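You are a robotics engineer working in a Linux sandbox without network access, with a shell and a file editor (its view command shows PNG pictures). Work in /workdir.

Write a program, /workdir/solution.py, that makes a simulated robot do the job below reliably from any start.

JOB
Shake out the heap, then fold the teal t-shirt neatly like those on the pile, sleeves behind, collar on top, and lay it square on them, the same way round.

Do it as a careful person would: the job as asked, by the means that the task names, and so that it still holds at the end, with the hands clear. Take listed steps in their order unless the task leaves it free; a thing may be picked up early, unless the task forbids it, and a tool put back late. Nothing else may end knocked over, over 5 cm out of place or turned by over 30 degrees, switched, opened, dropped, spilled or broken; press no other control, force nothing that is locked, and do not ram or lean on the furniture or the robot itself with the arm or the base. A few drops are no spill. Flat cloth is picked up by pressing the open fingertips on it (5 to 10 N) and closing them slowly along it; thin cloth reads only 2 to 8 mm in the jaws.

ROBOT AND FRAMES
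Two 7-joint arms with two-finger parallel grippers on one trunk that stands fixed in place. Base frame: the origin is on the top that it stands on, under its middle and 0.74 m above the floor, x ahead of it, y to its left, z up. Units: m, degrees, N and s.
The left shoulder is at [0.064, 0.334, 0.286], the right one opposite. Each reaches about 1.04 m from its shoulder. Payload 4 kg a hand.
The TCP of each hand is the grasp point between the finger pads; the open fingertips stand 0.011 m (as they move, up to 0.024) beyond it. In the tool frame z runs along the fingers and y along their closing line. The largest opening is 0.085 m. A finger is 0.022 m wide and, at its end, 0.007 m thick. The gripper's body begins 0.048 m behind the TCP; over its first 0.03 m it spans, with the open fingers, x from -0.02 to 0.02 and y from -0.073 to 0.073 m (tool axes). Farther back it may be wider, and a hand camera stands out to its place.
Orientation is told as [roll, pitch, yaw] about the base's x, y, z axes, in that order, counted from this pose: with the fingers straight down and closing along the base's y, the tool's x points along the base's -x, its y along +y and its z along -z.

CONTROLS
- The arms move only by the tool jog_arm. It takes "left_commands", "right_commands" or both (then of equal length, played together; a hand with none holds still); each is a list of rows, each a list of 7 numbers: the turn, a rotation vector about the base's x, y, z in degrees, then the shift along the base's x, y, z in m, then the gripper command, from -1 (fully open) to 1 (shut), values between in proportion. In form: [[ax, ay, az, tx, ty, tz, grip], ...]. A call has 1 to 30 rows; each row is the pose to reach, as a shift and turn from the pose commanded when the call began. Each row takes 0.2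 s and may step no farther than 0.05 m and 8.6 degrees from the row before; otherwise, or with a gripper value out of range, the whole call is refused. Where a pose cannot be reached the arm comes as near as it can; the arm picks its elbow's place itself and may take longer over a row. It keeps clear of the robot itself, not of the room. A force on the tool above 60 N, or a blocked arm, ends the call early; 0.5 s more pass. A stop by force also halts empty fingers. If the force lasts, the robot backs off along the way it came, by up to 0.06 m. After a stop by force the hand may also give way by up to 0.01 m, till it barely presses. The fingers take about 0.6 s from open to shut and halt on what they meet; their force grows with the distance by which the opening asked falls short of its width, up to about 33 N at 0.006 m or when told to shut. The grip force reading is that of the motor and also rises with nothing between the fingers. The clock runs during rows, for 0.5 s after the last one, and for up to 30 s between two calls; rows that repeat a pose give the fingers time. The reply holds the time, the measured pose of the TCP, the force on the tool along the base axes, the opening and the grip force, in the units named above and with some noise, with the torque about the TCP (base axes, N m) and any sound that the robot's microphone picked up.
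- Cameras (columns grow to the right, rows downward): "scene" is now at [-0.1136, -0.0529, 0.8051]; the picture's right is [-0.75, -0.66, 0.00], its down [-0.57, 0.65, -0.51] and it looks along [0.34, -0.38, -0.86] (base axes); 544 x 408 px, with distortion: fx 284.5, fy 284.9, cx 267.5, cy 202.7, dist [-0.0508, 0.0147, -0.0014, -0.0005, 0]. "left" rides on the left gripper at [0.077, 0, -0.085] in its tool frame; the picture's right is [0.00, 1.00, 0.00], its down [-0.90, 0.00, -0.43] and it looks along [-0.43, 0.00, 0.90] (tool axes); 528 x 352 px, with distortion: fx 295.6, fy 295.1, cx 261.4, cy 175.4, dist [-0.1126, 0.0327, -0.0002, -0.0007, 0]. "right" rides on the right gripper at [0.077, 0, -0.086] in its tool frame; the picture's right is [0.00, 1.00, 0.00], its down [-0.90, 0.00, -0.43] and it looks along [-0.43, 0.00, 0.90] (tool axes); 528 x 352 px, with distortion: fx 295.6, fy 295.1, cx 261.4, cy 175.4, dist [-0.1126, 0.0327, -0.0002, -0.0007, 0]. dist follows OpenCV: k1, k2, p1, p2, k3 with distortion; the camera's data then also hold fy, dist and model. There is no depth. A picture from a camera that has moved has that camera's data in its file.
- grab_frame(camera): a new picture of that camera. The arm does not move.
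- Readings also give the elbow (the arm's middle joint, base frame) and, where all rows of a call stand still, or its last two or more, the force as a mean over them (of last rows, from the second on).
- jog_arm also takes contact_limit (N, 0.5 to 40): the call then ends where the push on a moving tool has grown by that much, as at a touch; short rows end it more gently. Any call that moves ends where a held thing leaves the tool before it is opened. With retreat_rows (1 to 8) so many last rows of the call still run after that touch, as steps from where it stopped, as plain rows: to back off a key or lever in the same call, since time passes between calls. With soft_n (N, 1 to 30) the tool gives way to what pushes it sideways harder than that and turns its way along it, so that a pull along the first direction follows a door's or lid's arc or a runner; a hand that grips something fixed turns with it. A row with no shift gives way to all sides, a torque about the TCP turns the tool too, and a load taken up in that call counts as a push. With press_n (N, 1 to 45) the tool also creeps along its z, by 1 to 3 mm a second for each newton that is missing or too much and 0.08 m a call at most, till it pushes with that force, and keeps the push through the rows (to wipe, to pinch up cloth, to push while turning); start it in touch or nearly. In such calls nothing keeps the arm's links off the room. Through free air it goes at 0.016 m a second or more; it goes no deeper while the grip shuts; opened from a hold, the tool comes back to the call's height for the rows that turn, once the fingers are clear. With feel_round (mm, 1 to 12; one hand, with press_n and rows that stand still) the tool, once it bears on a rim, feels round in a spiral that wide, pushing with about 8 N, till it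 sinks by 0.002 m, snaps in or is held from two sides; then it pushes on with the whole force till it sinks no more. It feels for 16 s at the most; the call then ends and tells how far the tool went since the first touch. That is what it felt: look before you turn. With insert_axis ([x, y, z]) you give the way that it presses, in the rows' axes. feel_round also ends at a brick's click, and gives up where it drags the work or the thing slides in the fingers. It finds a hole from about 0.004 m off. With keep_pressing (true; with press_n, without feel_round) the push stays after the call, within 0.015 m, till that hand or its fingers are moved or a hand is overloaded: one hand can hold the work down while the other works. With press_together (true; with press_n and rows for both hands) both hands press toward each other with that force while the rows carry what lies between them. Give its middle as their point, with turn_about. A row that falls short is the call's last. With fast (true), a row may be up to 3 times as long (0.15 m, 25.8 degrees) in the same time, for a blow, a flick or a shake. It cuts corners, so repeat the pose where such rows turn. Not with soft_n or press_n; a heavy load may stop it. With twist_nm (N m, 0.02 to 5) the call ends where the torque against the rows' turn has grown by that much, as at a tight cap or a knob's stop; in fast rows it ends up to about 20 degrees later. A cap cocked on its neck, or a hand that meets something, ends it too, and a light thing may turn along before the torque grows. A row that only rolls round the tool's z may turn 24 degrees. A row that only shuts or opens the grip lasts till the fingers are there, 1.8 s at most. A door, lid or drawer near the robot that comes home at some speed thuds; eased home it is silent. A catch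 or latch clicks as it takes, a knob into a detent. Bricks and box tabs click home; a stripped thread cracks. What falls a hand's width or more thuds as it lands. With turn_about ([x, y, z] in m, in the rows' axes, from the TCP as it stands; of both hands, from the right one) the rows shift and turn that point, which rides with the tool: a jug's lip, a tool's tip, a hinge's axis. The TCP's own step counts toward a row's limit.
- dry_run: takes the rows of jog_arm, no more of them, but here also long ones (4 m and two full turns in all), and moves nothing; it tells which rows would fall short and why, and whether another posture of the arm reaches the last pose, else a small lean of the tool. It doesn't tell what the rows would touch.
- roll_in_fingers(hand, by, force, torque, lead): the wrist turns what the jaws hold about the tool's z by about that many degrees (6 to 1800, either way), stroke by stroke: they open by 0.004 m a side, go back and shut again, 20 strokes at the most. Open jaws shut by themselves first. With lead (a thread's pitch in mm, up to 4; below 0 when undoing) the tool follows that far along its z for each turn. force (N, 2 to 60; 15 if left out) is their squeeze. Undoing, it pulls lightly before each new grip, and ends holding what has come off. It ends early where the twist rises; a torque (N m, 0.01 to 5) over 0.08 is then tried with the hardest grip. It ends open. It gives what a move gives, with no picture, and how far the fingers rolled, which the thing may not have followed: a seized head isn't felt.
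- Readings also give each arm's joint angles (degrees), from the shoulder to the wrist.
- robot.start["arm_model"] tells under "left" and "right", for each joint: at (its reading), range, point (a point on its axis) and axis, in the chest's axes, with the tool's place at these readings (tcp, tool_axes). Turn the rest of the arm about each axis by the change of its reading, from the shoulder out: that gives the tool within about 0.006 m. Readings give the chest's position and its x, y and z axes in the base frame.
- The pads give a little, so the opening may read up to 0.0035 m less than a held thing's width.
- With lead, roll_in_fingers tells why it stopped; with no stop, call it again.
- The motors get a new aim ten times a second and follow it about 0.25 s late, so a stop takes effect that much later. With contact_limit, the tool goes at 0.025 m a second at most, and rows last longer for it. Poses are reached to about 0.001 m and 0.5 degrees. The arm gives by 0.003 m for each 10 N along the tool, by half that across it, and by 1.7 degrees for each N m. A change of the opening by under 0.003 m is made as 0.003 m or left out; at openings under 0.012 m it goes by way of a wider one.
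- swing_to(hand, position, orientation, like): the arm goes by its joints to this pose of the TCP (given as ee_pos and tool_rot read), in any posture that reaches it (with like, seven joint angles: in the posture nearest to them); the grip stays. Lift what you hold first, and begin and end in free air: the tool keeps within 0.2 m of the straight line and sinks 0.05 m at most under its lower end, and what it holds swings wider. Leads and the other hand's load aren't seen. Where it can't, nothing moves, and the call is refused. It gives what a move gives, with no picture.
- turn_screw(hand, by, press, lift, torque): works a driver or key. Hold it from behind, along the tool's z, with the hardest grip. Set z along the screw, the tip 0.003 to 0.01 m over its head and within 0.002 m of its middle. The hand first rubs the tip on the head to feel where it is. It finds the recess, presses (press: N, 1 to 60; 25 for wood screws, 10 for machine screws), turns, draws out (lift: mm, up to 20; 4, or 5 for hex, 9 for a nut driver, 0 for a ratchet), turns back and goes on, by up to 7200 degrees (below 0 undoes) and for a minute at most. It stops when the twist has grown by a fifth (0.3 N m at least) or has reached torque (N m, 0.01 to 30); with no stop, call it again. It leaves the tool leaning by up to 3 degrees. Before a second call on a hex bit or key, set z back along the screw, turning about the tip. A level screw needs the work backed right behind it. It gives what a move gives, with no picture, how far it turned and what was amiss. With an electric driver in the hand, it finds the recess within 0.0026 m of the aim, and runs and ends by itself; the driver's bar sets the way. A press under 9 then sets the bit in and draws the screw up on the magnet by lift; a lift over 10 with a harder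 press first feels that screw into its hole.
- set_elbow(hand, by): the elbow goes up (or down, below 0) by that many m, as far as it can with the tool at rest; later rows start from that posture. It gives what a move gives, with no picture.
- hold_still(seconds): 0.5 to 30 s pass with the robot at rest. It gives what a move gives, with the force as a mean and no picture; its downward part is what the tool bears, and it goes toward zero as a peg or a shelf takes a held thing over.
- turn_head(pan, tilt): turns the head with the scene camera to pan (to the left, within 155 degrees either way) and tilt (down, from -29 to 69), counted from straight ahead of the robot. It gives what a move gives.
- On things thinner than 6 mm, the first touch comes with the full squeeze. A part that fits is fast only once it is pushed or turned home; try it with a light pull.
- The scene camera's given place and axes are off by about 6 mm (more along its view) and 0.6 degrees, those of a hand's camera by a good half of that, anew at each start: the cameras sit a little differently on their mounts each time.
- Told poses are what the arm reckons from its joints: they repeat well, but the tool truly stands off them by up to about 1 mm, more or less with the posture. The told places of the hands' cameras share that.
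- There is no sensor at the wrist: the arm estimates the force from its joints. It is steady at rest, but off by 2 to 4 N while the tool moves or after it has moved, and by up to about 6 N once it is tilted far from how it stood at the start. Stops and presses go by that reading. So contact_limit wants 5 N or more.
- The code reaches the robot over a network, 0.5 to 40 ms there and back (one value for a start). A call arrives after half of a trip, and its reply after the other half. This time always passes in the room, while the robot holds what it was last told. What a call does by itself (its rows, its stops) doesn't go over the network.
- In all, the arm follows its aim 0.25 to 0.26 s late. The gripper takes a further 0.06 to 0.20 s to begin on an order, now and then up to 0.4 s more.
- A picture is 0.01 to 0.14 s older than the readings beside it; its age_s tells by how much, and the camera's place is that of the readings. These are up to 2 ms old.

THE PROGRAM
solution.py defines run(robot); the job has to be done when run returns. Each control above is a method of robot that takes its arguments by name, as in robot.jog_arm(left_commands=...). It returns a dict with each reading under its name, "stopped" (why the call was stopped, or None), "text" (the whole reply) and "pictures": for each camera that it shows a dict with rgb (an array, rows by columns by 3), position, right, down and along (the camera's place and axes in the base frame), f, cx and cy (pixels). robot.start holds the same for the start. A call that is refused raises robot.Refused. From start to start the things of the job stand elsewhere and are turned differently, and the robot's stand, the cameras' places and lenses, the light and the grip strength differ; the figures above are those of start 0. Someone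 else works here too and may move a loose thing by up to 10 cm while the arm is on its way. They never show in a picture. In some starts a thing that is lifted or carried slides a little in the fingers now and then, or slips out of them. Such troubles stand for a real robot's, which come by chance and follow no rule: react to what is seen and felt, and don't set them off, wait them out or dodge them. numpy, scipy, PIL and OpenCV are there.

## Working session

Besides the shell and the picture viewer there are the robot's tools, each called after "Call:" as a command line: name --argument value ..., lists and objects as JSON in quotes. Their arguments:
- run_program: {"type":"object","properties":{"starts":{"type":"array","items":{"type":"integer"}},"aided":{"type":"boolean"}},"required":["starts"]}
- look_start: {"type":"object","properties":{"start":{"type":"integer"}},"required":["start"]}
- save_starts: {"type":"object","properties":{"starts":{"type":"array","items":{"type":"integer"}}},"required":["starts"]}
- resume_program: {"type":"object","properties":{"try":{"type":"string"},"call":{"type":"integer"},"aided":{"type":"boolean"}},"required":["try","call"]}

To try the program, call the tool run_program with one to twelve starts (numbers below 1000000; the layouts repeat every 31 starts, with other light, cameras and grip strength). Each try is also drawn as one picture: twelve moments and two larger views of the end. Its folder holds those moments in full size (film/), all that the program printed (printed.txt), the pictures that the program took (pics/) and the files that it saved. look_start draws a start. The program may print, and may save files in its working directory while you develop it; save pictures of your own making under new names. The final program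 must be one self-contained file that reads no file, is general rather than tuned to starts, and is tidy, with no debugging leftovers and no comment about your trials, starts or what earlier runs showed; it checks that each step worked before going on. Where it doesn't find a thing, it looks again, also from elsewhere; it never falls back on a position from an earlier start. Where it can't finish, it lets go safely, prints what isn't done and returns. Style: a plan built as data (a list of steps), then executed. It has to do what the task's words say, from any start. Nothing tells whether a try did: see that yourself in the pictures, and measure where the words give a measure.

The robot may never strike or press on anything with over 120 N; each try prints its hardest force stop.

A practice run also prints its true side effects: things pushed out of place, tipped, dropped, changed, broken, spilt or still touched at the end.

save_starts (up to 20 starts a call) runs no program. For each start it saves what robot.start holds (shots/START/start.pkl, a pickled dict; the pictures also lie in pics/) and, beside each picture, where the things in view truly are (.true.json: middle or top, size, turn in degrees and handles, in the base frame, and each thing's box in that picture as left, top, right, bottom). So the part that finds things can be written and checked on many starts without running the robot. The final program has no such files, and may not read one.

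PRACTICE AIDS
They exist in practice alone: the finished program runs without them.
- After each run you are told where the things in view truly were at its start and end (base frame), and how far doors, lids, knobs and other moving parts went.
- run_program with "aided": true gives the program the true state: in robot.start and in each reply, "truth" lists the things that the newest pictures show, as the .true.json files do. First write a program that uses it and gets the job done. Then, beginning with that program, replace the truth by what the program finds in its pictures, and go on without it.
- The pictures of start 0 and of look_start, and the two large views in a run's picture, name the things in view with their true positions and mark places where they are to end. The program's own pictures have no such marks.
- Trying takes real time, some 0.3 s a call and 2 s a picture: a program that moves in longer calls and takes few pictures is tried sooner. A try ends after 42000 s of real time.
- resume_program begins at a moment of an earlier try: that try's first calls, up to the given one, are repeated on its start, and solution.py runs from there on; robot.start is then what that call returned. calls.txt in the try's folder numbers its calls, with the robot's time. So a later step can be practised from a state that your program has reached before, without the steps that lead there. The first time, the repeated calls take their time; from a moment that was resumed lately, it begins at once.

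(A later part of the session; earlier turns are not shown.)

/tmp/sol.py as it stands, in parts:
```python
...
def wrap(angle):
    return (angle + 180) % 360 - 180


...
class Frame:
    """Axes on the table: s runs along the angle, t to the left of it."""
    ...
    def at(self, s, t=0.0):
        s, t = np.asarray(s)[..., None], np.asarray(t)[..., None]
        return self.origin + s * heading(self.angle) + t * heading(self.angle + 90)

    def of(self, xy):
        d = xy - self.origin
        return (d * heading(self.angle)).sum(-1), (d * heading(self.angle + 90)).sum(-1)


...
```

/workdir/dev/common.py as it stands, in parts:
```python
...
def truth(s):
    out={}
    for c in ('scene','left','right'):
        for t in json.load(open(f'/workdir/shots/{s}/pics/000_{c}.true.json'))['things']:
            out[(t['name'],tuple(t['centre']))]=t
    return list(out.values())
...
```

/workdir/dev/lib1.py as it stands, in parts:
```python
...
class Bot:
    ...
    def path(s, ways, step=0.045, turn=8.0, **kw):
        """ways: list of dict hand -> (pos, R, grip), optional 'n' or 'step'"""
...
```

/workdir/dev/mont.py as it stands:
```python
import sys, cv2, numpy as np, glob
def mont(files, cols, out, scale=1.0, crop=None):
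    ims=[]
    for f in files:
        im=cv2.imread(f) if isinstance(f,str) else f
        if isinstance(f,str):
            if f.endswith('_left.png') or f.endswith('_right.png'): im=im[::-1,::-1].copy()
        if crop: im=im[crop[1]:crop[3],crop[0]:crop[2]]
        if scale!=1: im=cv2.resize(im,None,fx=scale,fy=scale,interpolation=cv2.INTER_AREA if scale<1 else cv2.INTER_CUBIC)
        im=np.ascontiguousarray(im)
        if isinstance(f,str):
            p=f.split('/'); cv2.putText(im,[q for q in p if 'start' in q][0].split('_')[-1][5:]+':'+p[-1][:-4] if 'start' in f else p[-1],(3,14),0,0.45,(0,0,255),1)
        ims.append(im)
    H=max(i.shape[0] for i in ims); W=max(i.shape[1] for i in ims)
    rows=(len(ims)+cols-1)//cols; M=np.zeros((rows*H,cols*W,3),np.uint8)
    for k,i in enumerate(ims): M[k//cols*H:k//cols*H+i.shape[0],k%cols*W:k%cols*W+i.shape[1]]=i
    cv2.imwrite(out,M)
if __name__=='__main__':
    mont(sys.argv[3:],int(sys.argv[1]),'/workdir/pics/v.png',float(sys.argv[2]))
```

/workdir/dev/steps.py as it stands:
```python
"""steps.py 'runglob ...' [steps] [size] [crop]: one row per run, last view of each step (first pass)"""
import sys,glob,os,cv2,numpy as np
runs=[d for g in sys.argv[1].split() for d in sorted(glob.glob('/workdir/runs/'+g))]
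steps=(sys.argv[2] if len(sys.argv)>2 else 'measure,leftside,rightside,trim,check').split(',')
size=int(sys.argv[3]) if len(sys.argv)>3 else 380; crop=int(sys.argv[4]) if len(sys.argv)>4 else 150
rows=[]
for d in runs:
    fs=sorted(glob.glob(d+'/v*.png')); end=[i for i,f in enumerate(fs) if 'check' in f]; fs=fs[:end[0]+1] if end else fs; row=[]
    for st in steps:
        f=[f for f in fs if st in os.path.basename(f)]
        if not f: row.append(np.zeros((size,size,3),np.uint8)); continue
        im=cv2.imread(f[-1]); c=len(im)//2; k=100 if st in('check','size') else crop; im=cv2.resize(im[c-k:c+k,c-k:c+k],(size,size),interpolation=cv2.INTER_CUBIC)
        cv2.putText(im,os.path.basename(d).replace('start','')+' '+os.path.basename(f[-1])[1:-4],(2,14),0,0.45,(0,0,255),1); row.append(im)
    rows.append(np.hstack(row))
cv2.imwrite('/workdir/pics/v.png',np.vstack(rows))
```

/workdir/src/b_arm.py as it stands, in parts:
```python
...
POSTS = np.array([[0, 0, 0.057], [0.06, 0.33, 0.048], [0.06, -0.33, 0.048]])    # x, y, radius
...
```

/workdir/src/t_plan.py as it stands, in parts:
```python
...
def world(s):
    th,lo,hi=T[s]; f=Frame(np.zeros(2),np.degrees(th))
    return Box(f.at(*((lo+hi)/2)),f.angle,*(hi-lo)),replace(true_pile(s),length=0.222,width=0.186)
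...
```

View /workdir/pics/v.png

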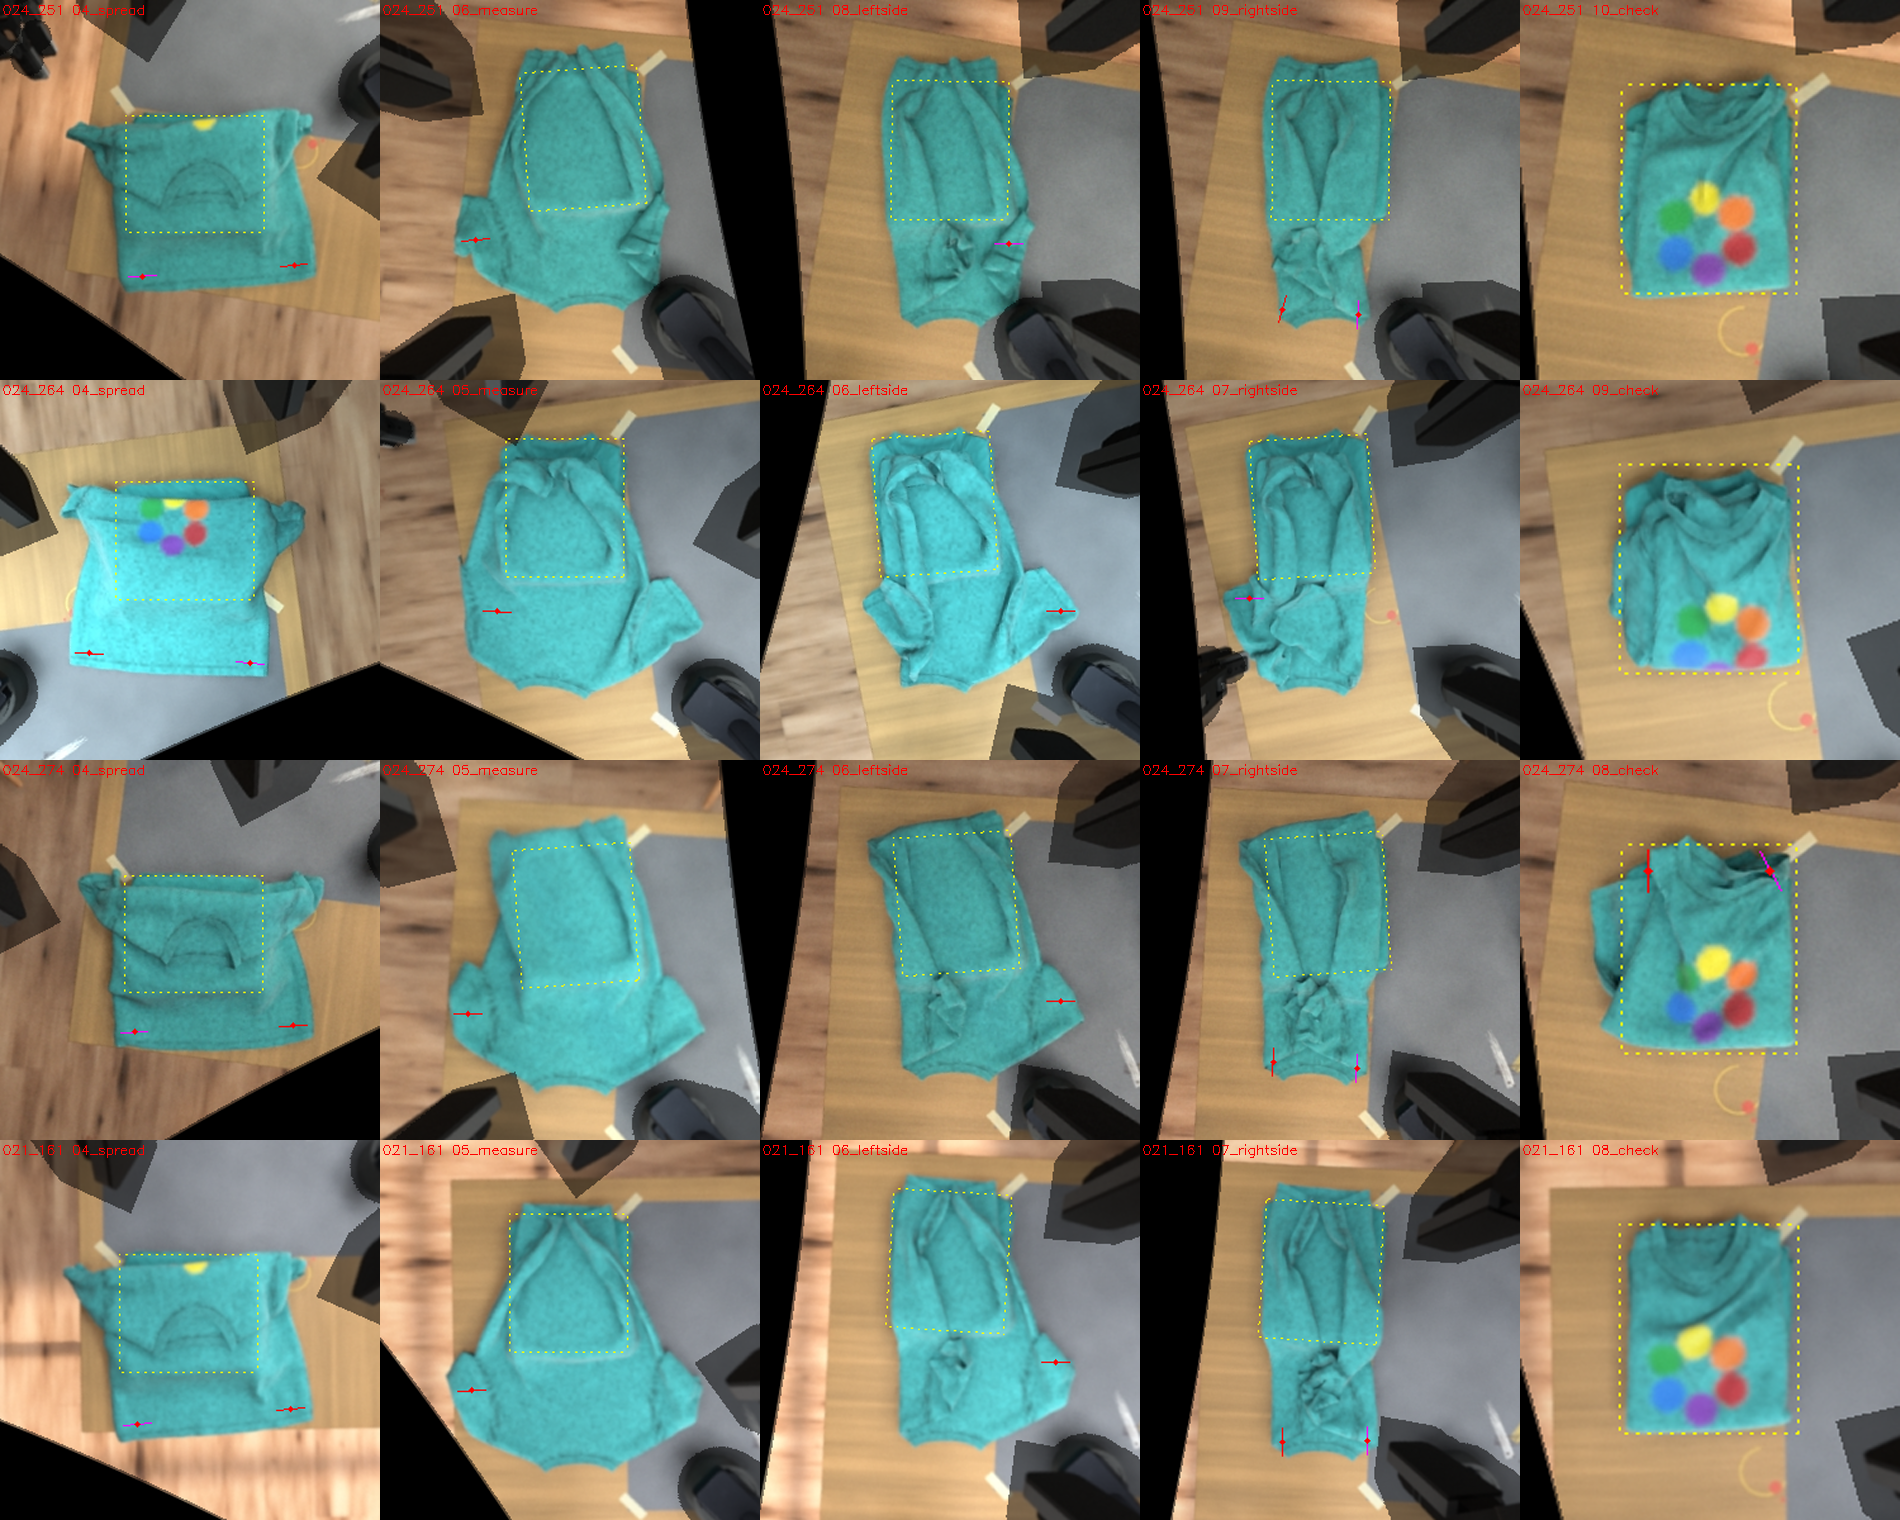

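```bash
cd /workdir; for d in runs/01[5-7]_*; do s=${d##*start}; echo -n "$(basename $d):$((s%31)) "; done; echo; B=$(for d in runs/01[67]_*; do s=${d##*start}; case $((s%31)) in 1|2|3|4|6|11|16|18|21|26) basename $d;; esac; done); echo $B; for b in $B; do ls runs/$b/v*.png | xargs -n1 basename | tr '\n' ' '; echo; done
```

```text
015_start31:0 015_start32:1 015_start34:3 015_start35:4 015_start36:5 015_start39:8 015_start42:11 015_start45:14 015_start47:16 015_start49:18 015_start58:27 015_start60:29 016_start31:0 016_start32:1 016_start34:3 016_start36:5 016_start39:8 016_start42:11 016_start44:13 016_start45:14 016_start47:16 016_start48:17 016_start58:27 016_start60:29 017_start62:0 017_start63:1 017_start67:5 017_start70:8 017_start75:13 017_start76:14 017_start78:16 017_start79:17 017_start82:20 017_start83:21 017_start88:26 017_start89:27 
016_start32 016_start34 016_start42 016_start47 017_start63 017_start78 017_start83 017_start88
v01_find.png v02_find.png v03_shake.png v04_spread.png v05_measure.png v06_leftside.png v07_rightside.png 
v01_find.png v02_find.png v03_shake.png v04_spread.png v05_shake.png v06_shake.png v07_shake.png v08_spread.png v09_measure.png 
v01_find.png v02_find.png v03_shake.png v04_spread.png v05_measure.png v06_measure.png v07_spread.png v08_shake.png v09_spread.png 
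v01_find.png v02_find.png v03_shake.png v04_shake.png v05_spread.png v06_measure.png v07_measure.png v08_measure.png v09_measure.png 
v01_find.png v02_find.png v03_shake.png v04_spread.png v05_measure.png v06_leftside.png v07_rightside.png v08_rightside.png 
v01_find.png v02_find.png v03_shake.png v04_spread.png v05_measure.png v06_measure.png v07_leftside.png v08_rightside.png v09_check.png 
v01_find.png v02_find.png v03_shake.png v04_spread.png v05_measure.png v06_leftside.png v07_leftside.png v08_rightside.png v09_check.png 
v01_find.png v02_find.png v03_shake.png v04_spread.png v05_measure.png v06_measure.png v07_leftside.png v08_rightside.png v09_check.png 
```

```bash
cd /workdir; python3 dev/steps.py '016_start32 017_start63 017_start78 017_start83 017_start88' measure,leftside,rightside,check 370
```

```text
(no output)
```

View /workdir/pics/v.png

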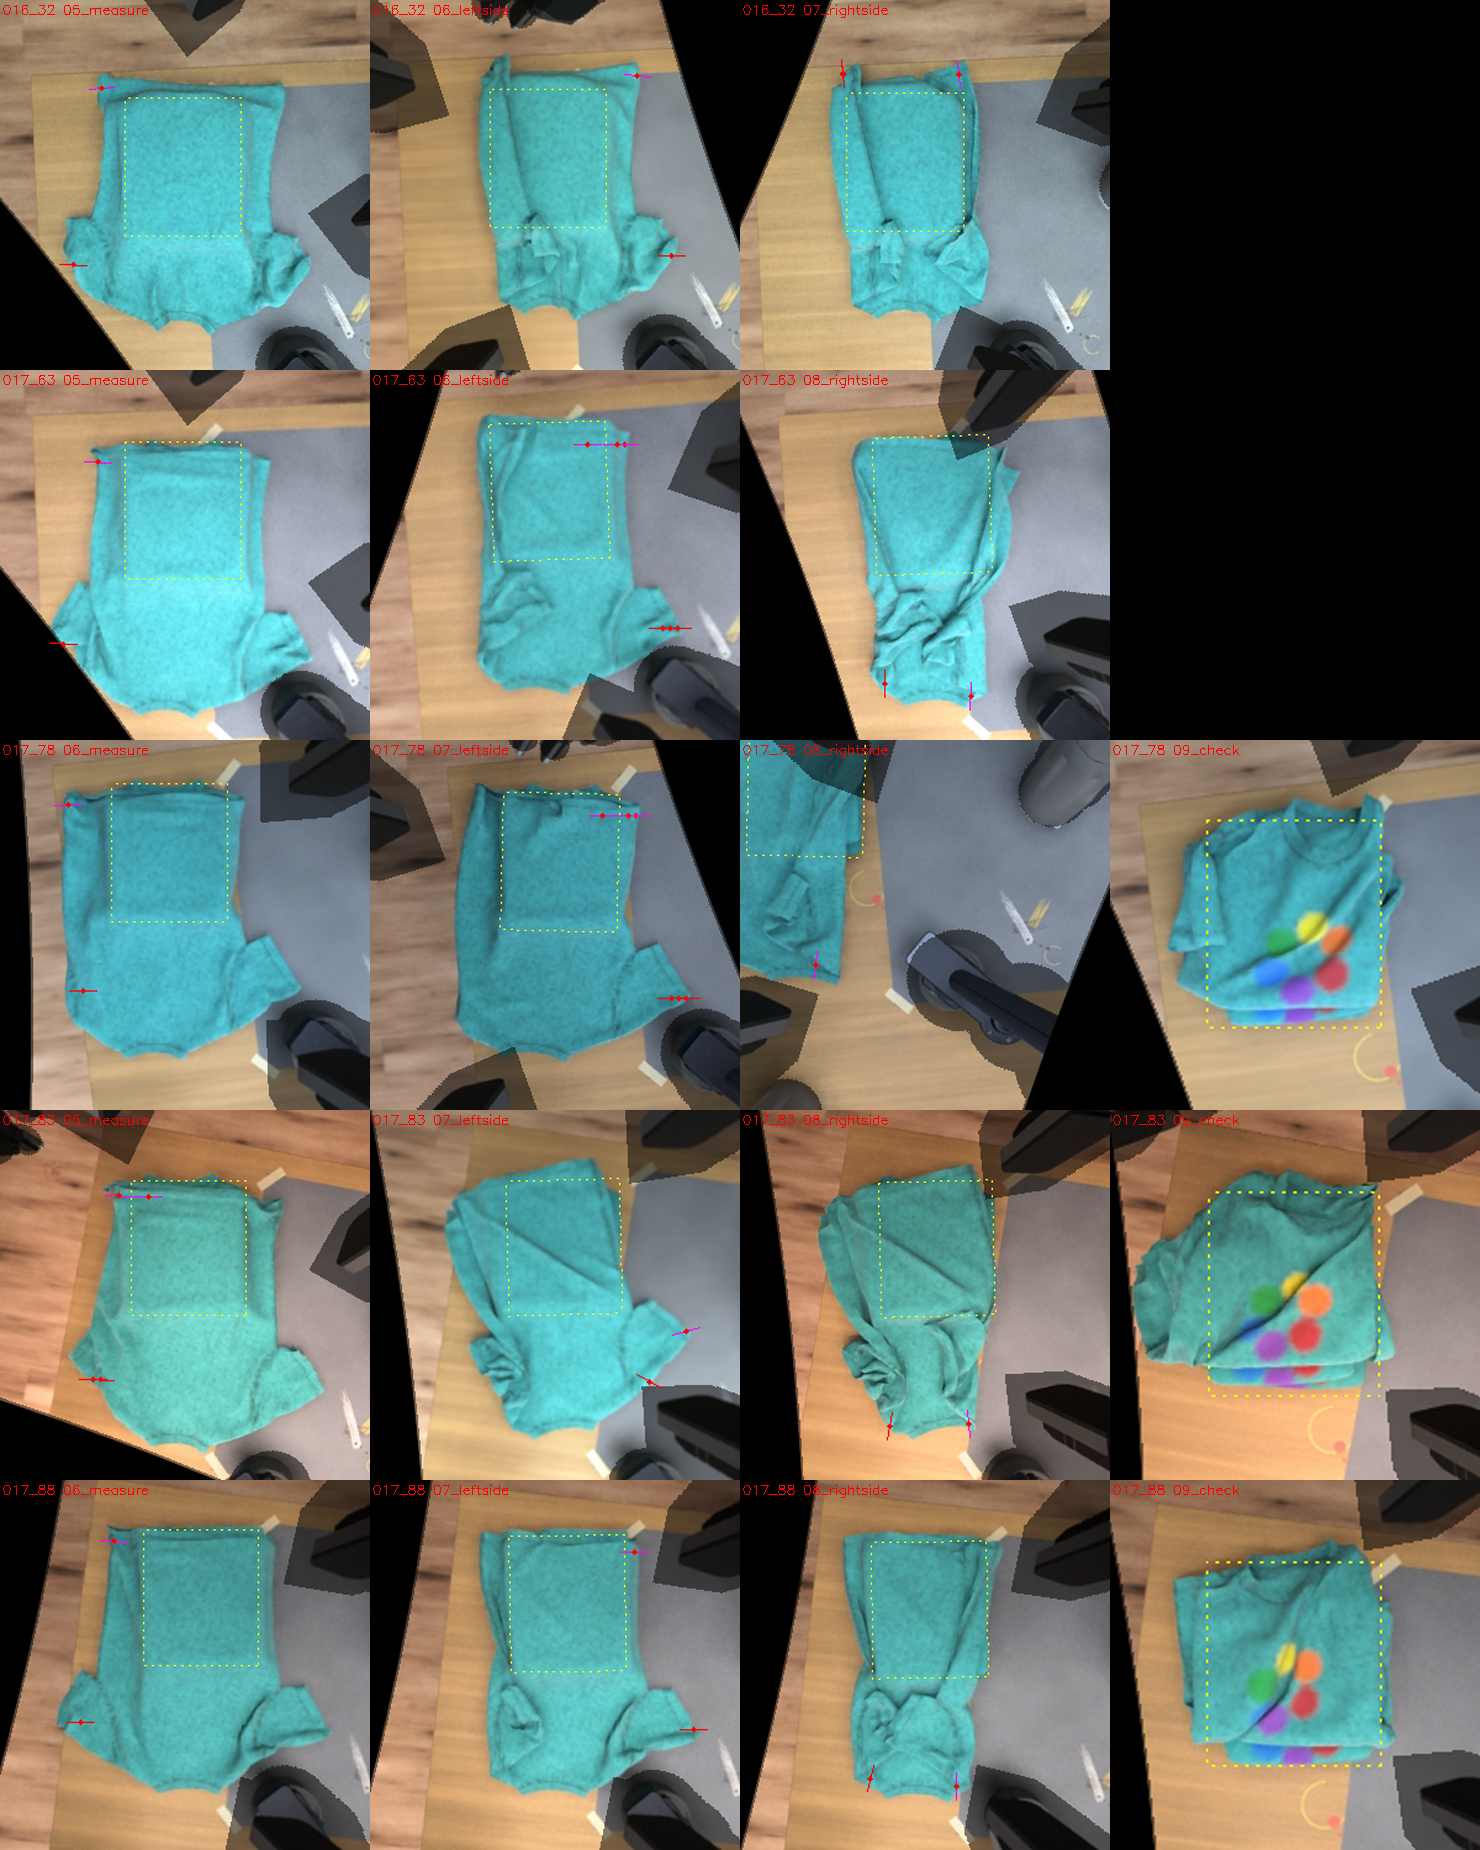

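```bash
cd /workdir/src; cat > /tmp/g.py <<'P'
import sys; sys.path.insert(0,'/workdir/src')
from t_plan import *
for s in (1,2,3,4,6,11,16,18,21,26):
    table,pile=world(s)
    cs=[table.at(i*table.length/2,j*table.width/2) for i in (1,-1) for j in (1,-1)]; c=max(cs,key=lambda p:p[0])
    a=min((table.angle+k*90 for k in range(4)),key=lambda a:abs(wrap(a-pile.angle))); f=Frame(c,a+180)
    uv=lambda xy:np.array(f.of(xy))[::-1].round(3)
    print(s,'ang',round(wrap(a)),'pile',uv(pile.origin),round(wrap(pile.angle-a)),'mast',uv(POSTS[0,:2]),'left',uv(POSTS[1,:2]),'right',uv(POSTS[2,:2]))
print([t for t in truth(1) if 'folded' in t['name']])
P
python3 /tmp/g.py; grep "STEP\|pile \|route\|truth" ../runs/024_start277/log.txt | sed -n '/STEP fetch/,$p' | cut -c1-150; cd ..; python3 dev/mont.py 3 1.1 runs/024_start2{51,53,56,67,64,70}/close*.png
```

```text
1 ang -44 pile [0.246 0.16 ] -2 mast [0.42  0.492] left [0.143 0.681] right [0.613 0.218]
2 ang -44 pile [0.203 0.182] -4 mast [0.364 0.56 ] left [0.087 0.749] right [0.557 0.286]
3 ang -44 pile [0.185 0.16 ] 8 mast [0.364 0.432] left [0.085 0.618] right [0.56 0.16]
4 ang -45 pile [0.173 0.169] 7 mast [0.364 0.544] left [0.088 0.735] right [0.555 0.268]
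6 ang -44 pile [0.198 0.165] -2 mast [0.424 0.496] left [0.147 0.685] right [0.617 0.222]
11 ang -46 pile [0.225 0.152] 1 mast [0.356 0.48 ] left [0.084 0.676] right [0.542 0.201]
16 ang -44 pile [0.192 0.155] -8 mast [0.384 0.488] left [0.107 0.677] right [0.577 0.214]
18 ang -45 pile [0.173 0.146] -2 mast [0.376 0.488] left [0.1   0.679] right [0.567 0.212]
21 ang -45 pile [0.171 0.179] 11 mast [0.368 0.544] left [0.092 0.735] right [0.559 0.268]
26 ang -44 pile [0.198 0.174] 8 mast [0.368 0.496] left [0.091 0.685] right [0.561 0.222]
[{'name': 'folded teal t-shirt', 'centre': [0.359, -0.109, 0.031], 'size': [0.189, 0.229, 0.021], 'yaw': -137.0, 'tilt': 0, 'foot_top_z': [0.021, 0.042], 'box': [73, -15, 260, 175]}, {'name': 'folded teal t-shirt', 'centre': [0.35, -0.116, 0.01], 'size': [0.189, 0.229, 0.021], 'yaw': -140.0, 'tilt': 0, 'foot_top_z': [-0.002, 0.022], 'box': [81, -15, 260, 81]}]
 304.7  2681 STEP fetch after call 101
 309.1  2686    truth own [[0.161, -0.02, 0.012], [0.174, -0.017, 0.011], [0.316, 0.004, 0.018], [0.218, -0.06, 0.019]] neck [0.151, 0.016, 0.002] top
 309.1  2686    pile [0.218, -0.524] -133.518 0.218 0.185 0.045
 309.1  2686    route 1.0 r at [0.119, -0.629] yaw -134 lean 25/31
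 324.9  2701    truth own [[0.161, -0.02, 0.012], [0.174, -0.017, 0.011], [0.316, 0.004, 0.018], [0.218, -0.06, 0.019]] neck [0.151, 0.016, 0.002] top
 324.9  2701    pile [0.355, -0.376] -131.57 0.218 0.186 0.045
 324.9  2701 STEP size after call 109
 329.2  2705    truth own [[0.161, -0.02, 0.012], [0.174, -0.017, 0.011], [0.316, 0.004, 0.018], [0.218, -0.06, 0.019]] neck [0.151, 0.016, 0.002] top
 329.2  2705 STEP stack after call 112
 329.2  2705    route 14.9 r at [0.285, -0.142] yaw 240 lean 6/35 l at [0.345, -0.038] yaw 240 lean 24/35
 365.9  3253 STEP check after call 122
 373.4  3259    truth own [[0.319, -0.456, 0.051], [0.268, -0.419, 0.051], [0.307, -0.292, 0.052], [0.36, -0.403, 0.058]] neck [0.289, -0.445, 0.043] 
 384.0  3267 STEP return after call 131
 384.0  3267    route 0.0 r at [0.451, -0.268] yaw 48 lean 25/25
 400.9  3315    truth own [[0.2, -0.613, 0.051], [0.145, -0.582, 0.05], [0.171, -0.451, 0.052], [0.235, -0.556, 0.058]] neck [0.169, -0.605, 0.043] to
 400.9  3316 STEP clear after call 136
```

View /workdir/pics/v.png

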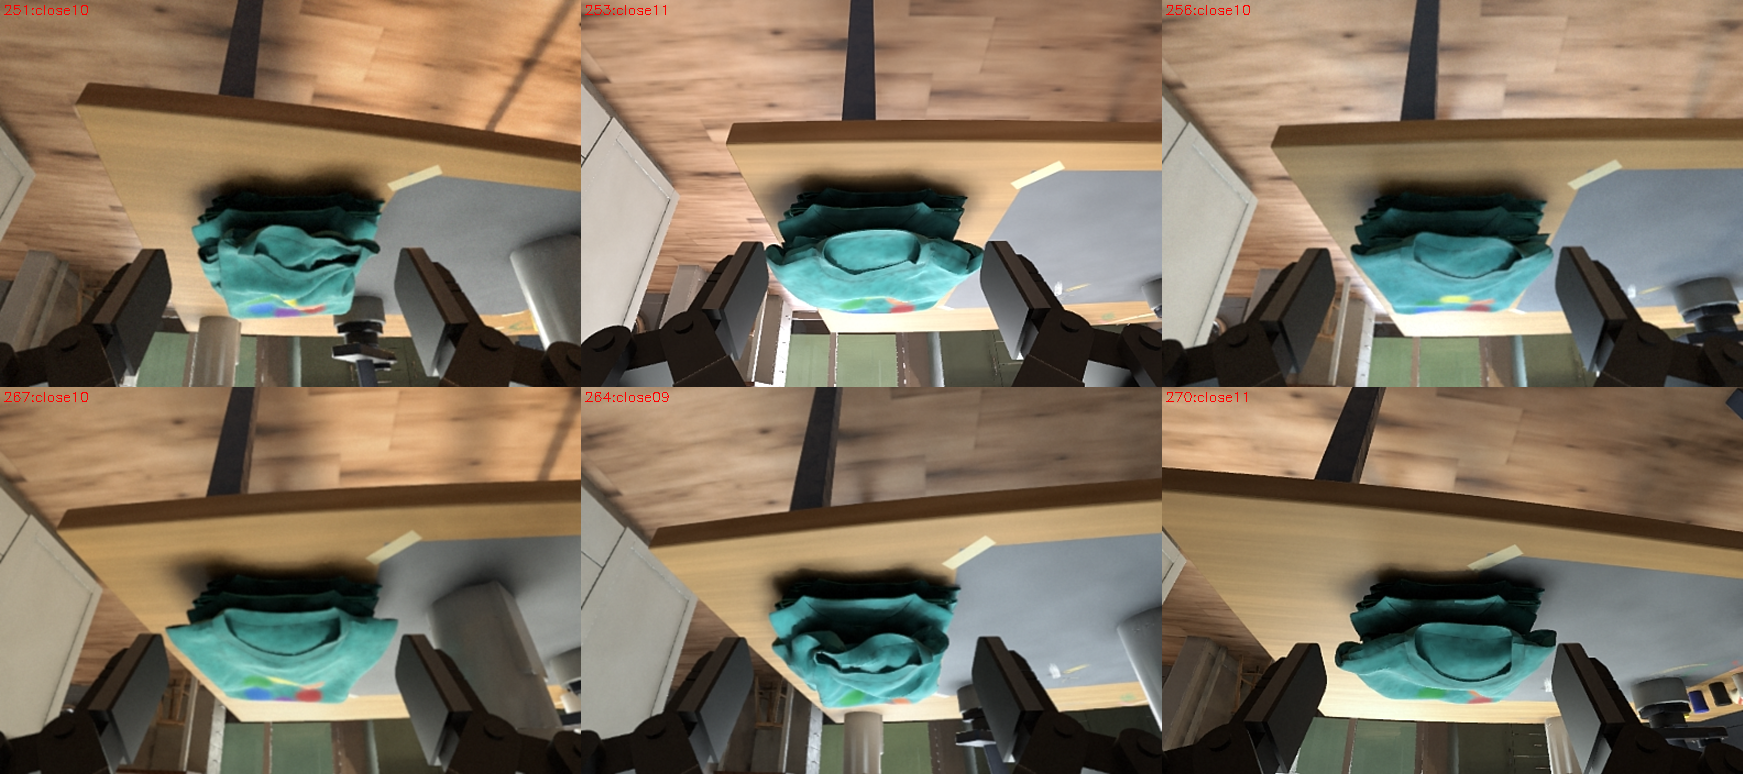

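```bash
cd /workdir; ls; wc -l src/*.py; cat build.sh src/build.sh 2>/dev/null
```

```text
dev
old
pics
runs
shots
solution.py
src
start0
    89 src/a_head.py
   215 src/b_arm.py
   272 src/c_robot.py
   257 src/d_vision.py
   389 src/e_routes.py
   444 src/f_steps.py
    64 src/g_plan.py
    14 src/t_lib.py
   123 src/t_mock.py
    15 src/t_plan.py
    21 src/t_state.py
     0 src/v0.py
    38 src/v1.py
     8 src/v10.py
    26 src/v11.py
     4 src/v12.py
     9 src/v2.py
    16 src/v3.py
     8 src/v4.py
    13 src/v5.py
    17 src/v6.py
    10 src/v7.py
    12 src/v8.py
    19 src/v9.py
   147 src/z_dev.py
  2230 total
#!/bin/bash
# build.sh            -> clean solution.py ; build.sh dev [variant.py] -> with logging
cd /workdir/src
cat a_head.py b_arm.py c_robot.py d_vision.py e_routes.py f_steps.py g_plan.py > /tmp/sol.py
if [ "$1" = dev ]; then
python3 - "$2" <<'P'
import sys
ids=open('/workdir/dev/piles.py').read().split('\n')[0][4:]
open('/tmp/sol.py','a').write(open('z_dev.py').read().replace('@IDS@',ids)+(open(sys.argv[1]).read() if sys.argv[1] else ''))
P
fi
cp /tmp/sol.py ../solution.py; python3 -m py_compile ../solution.py && wc -l ../solution.py; rm -rf ../__pycache__
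```

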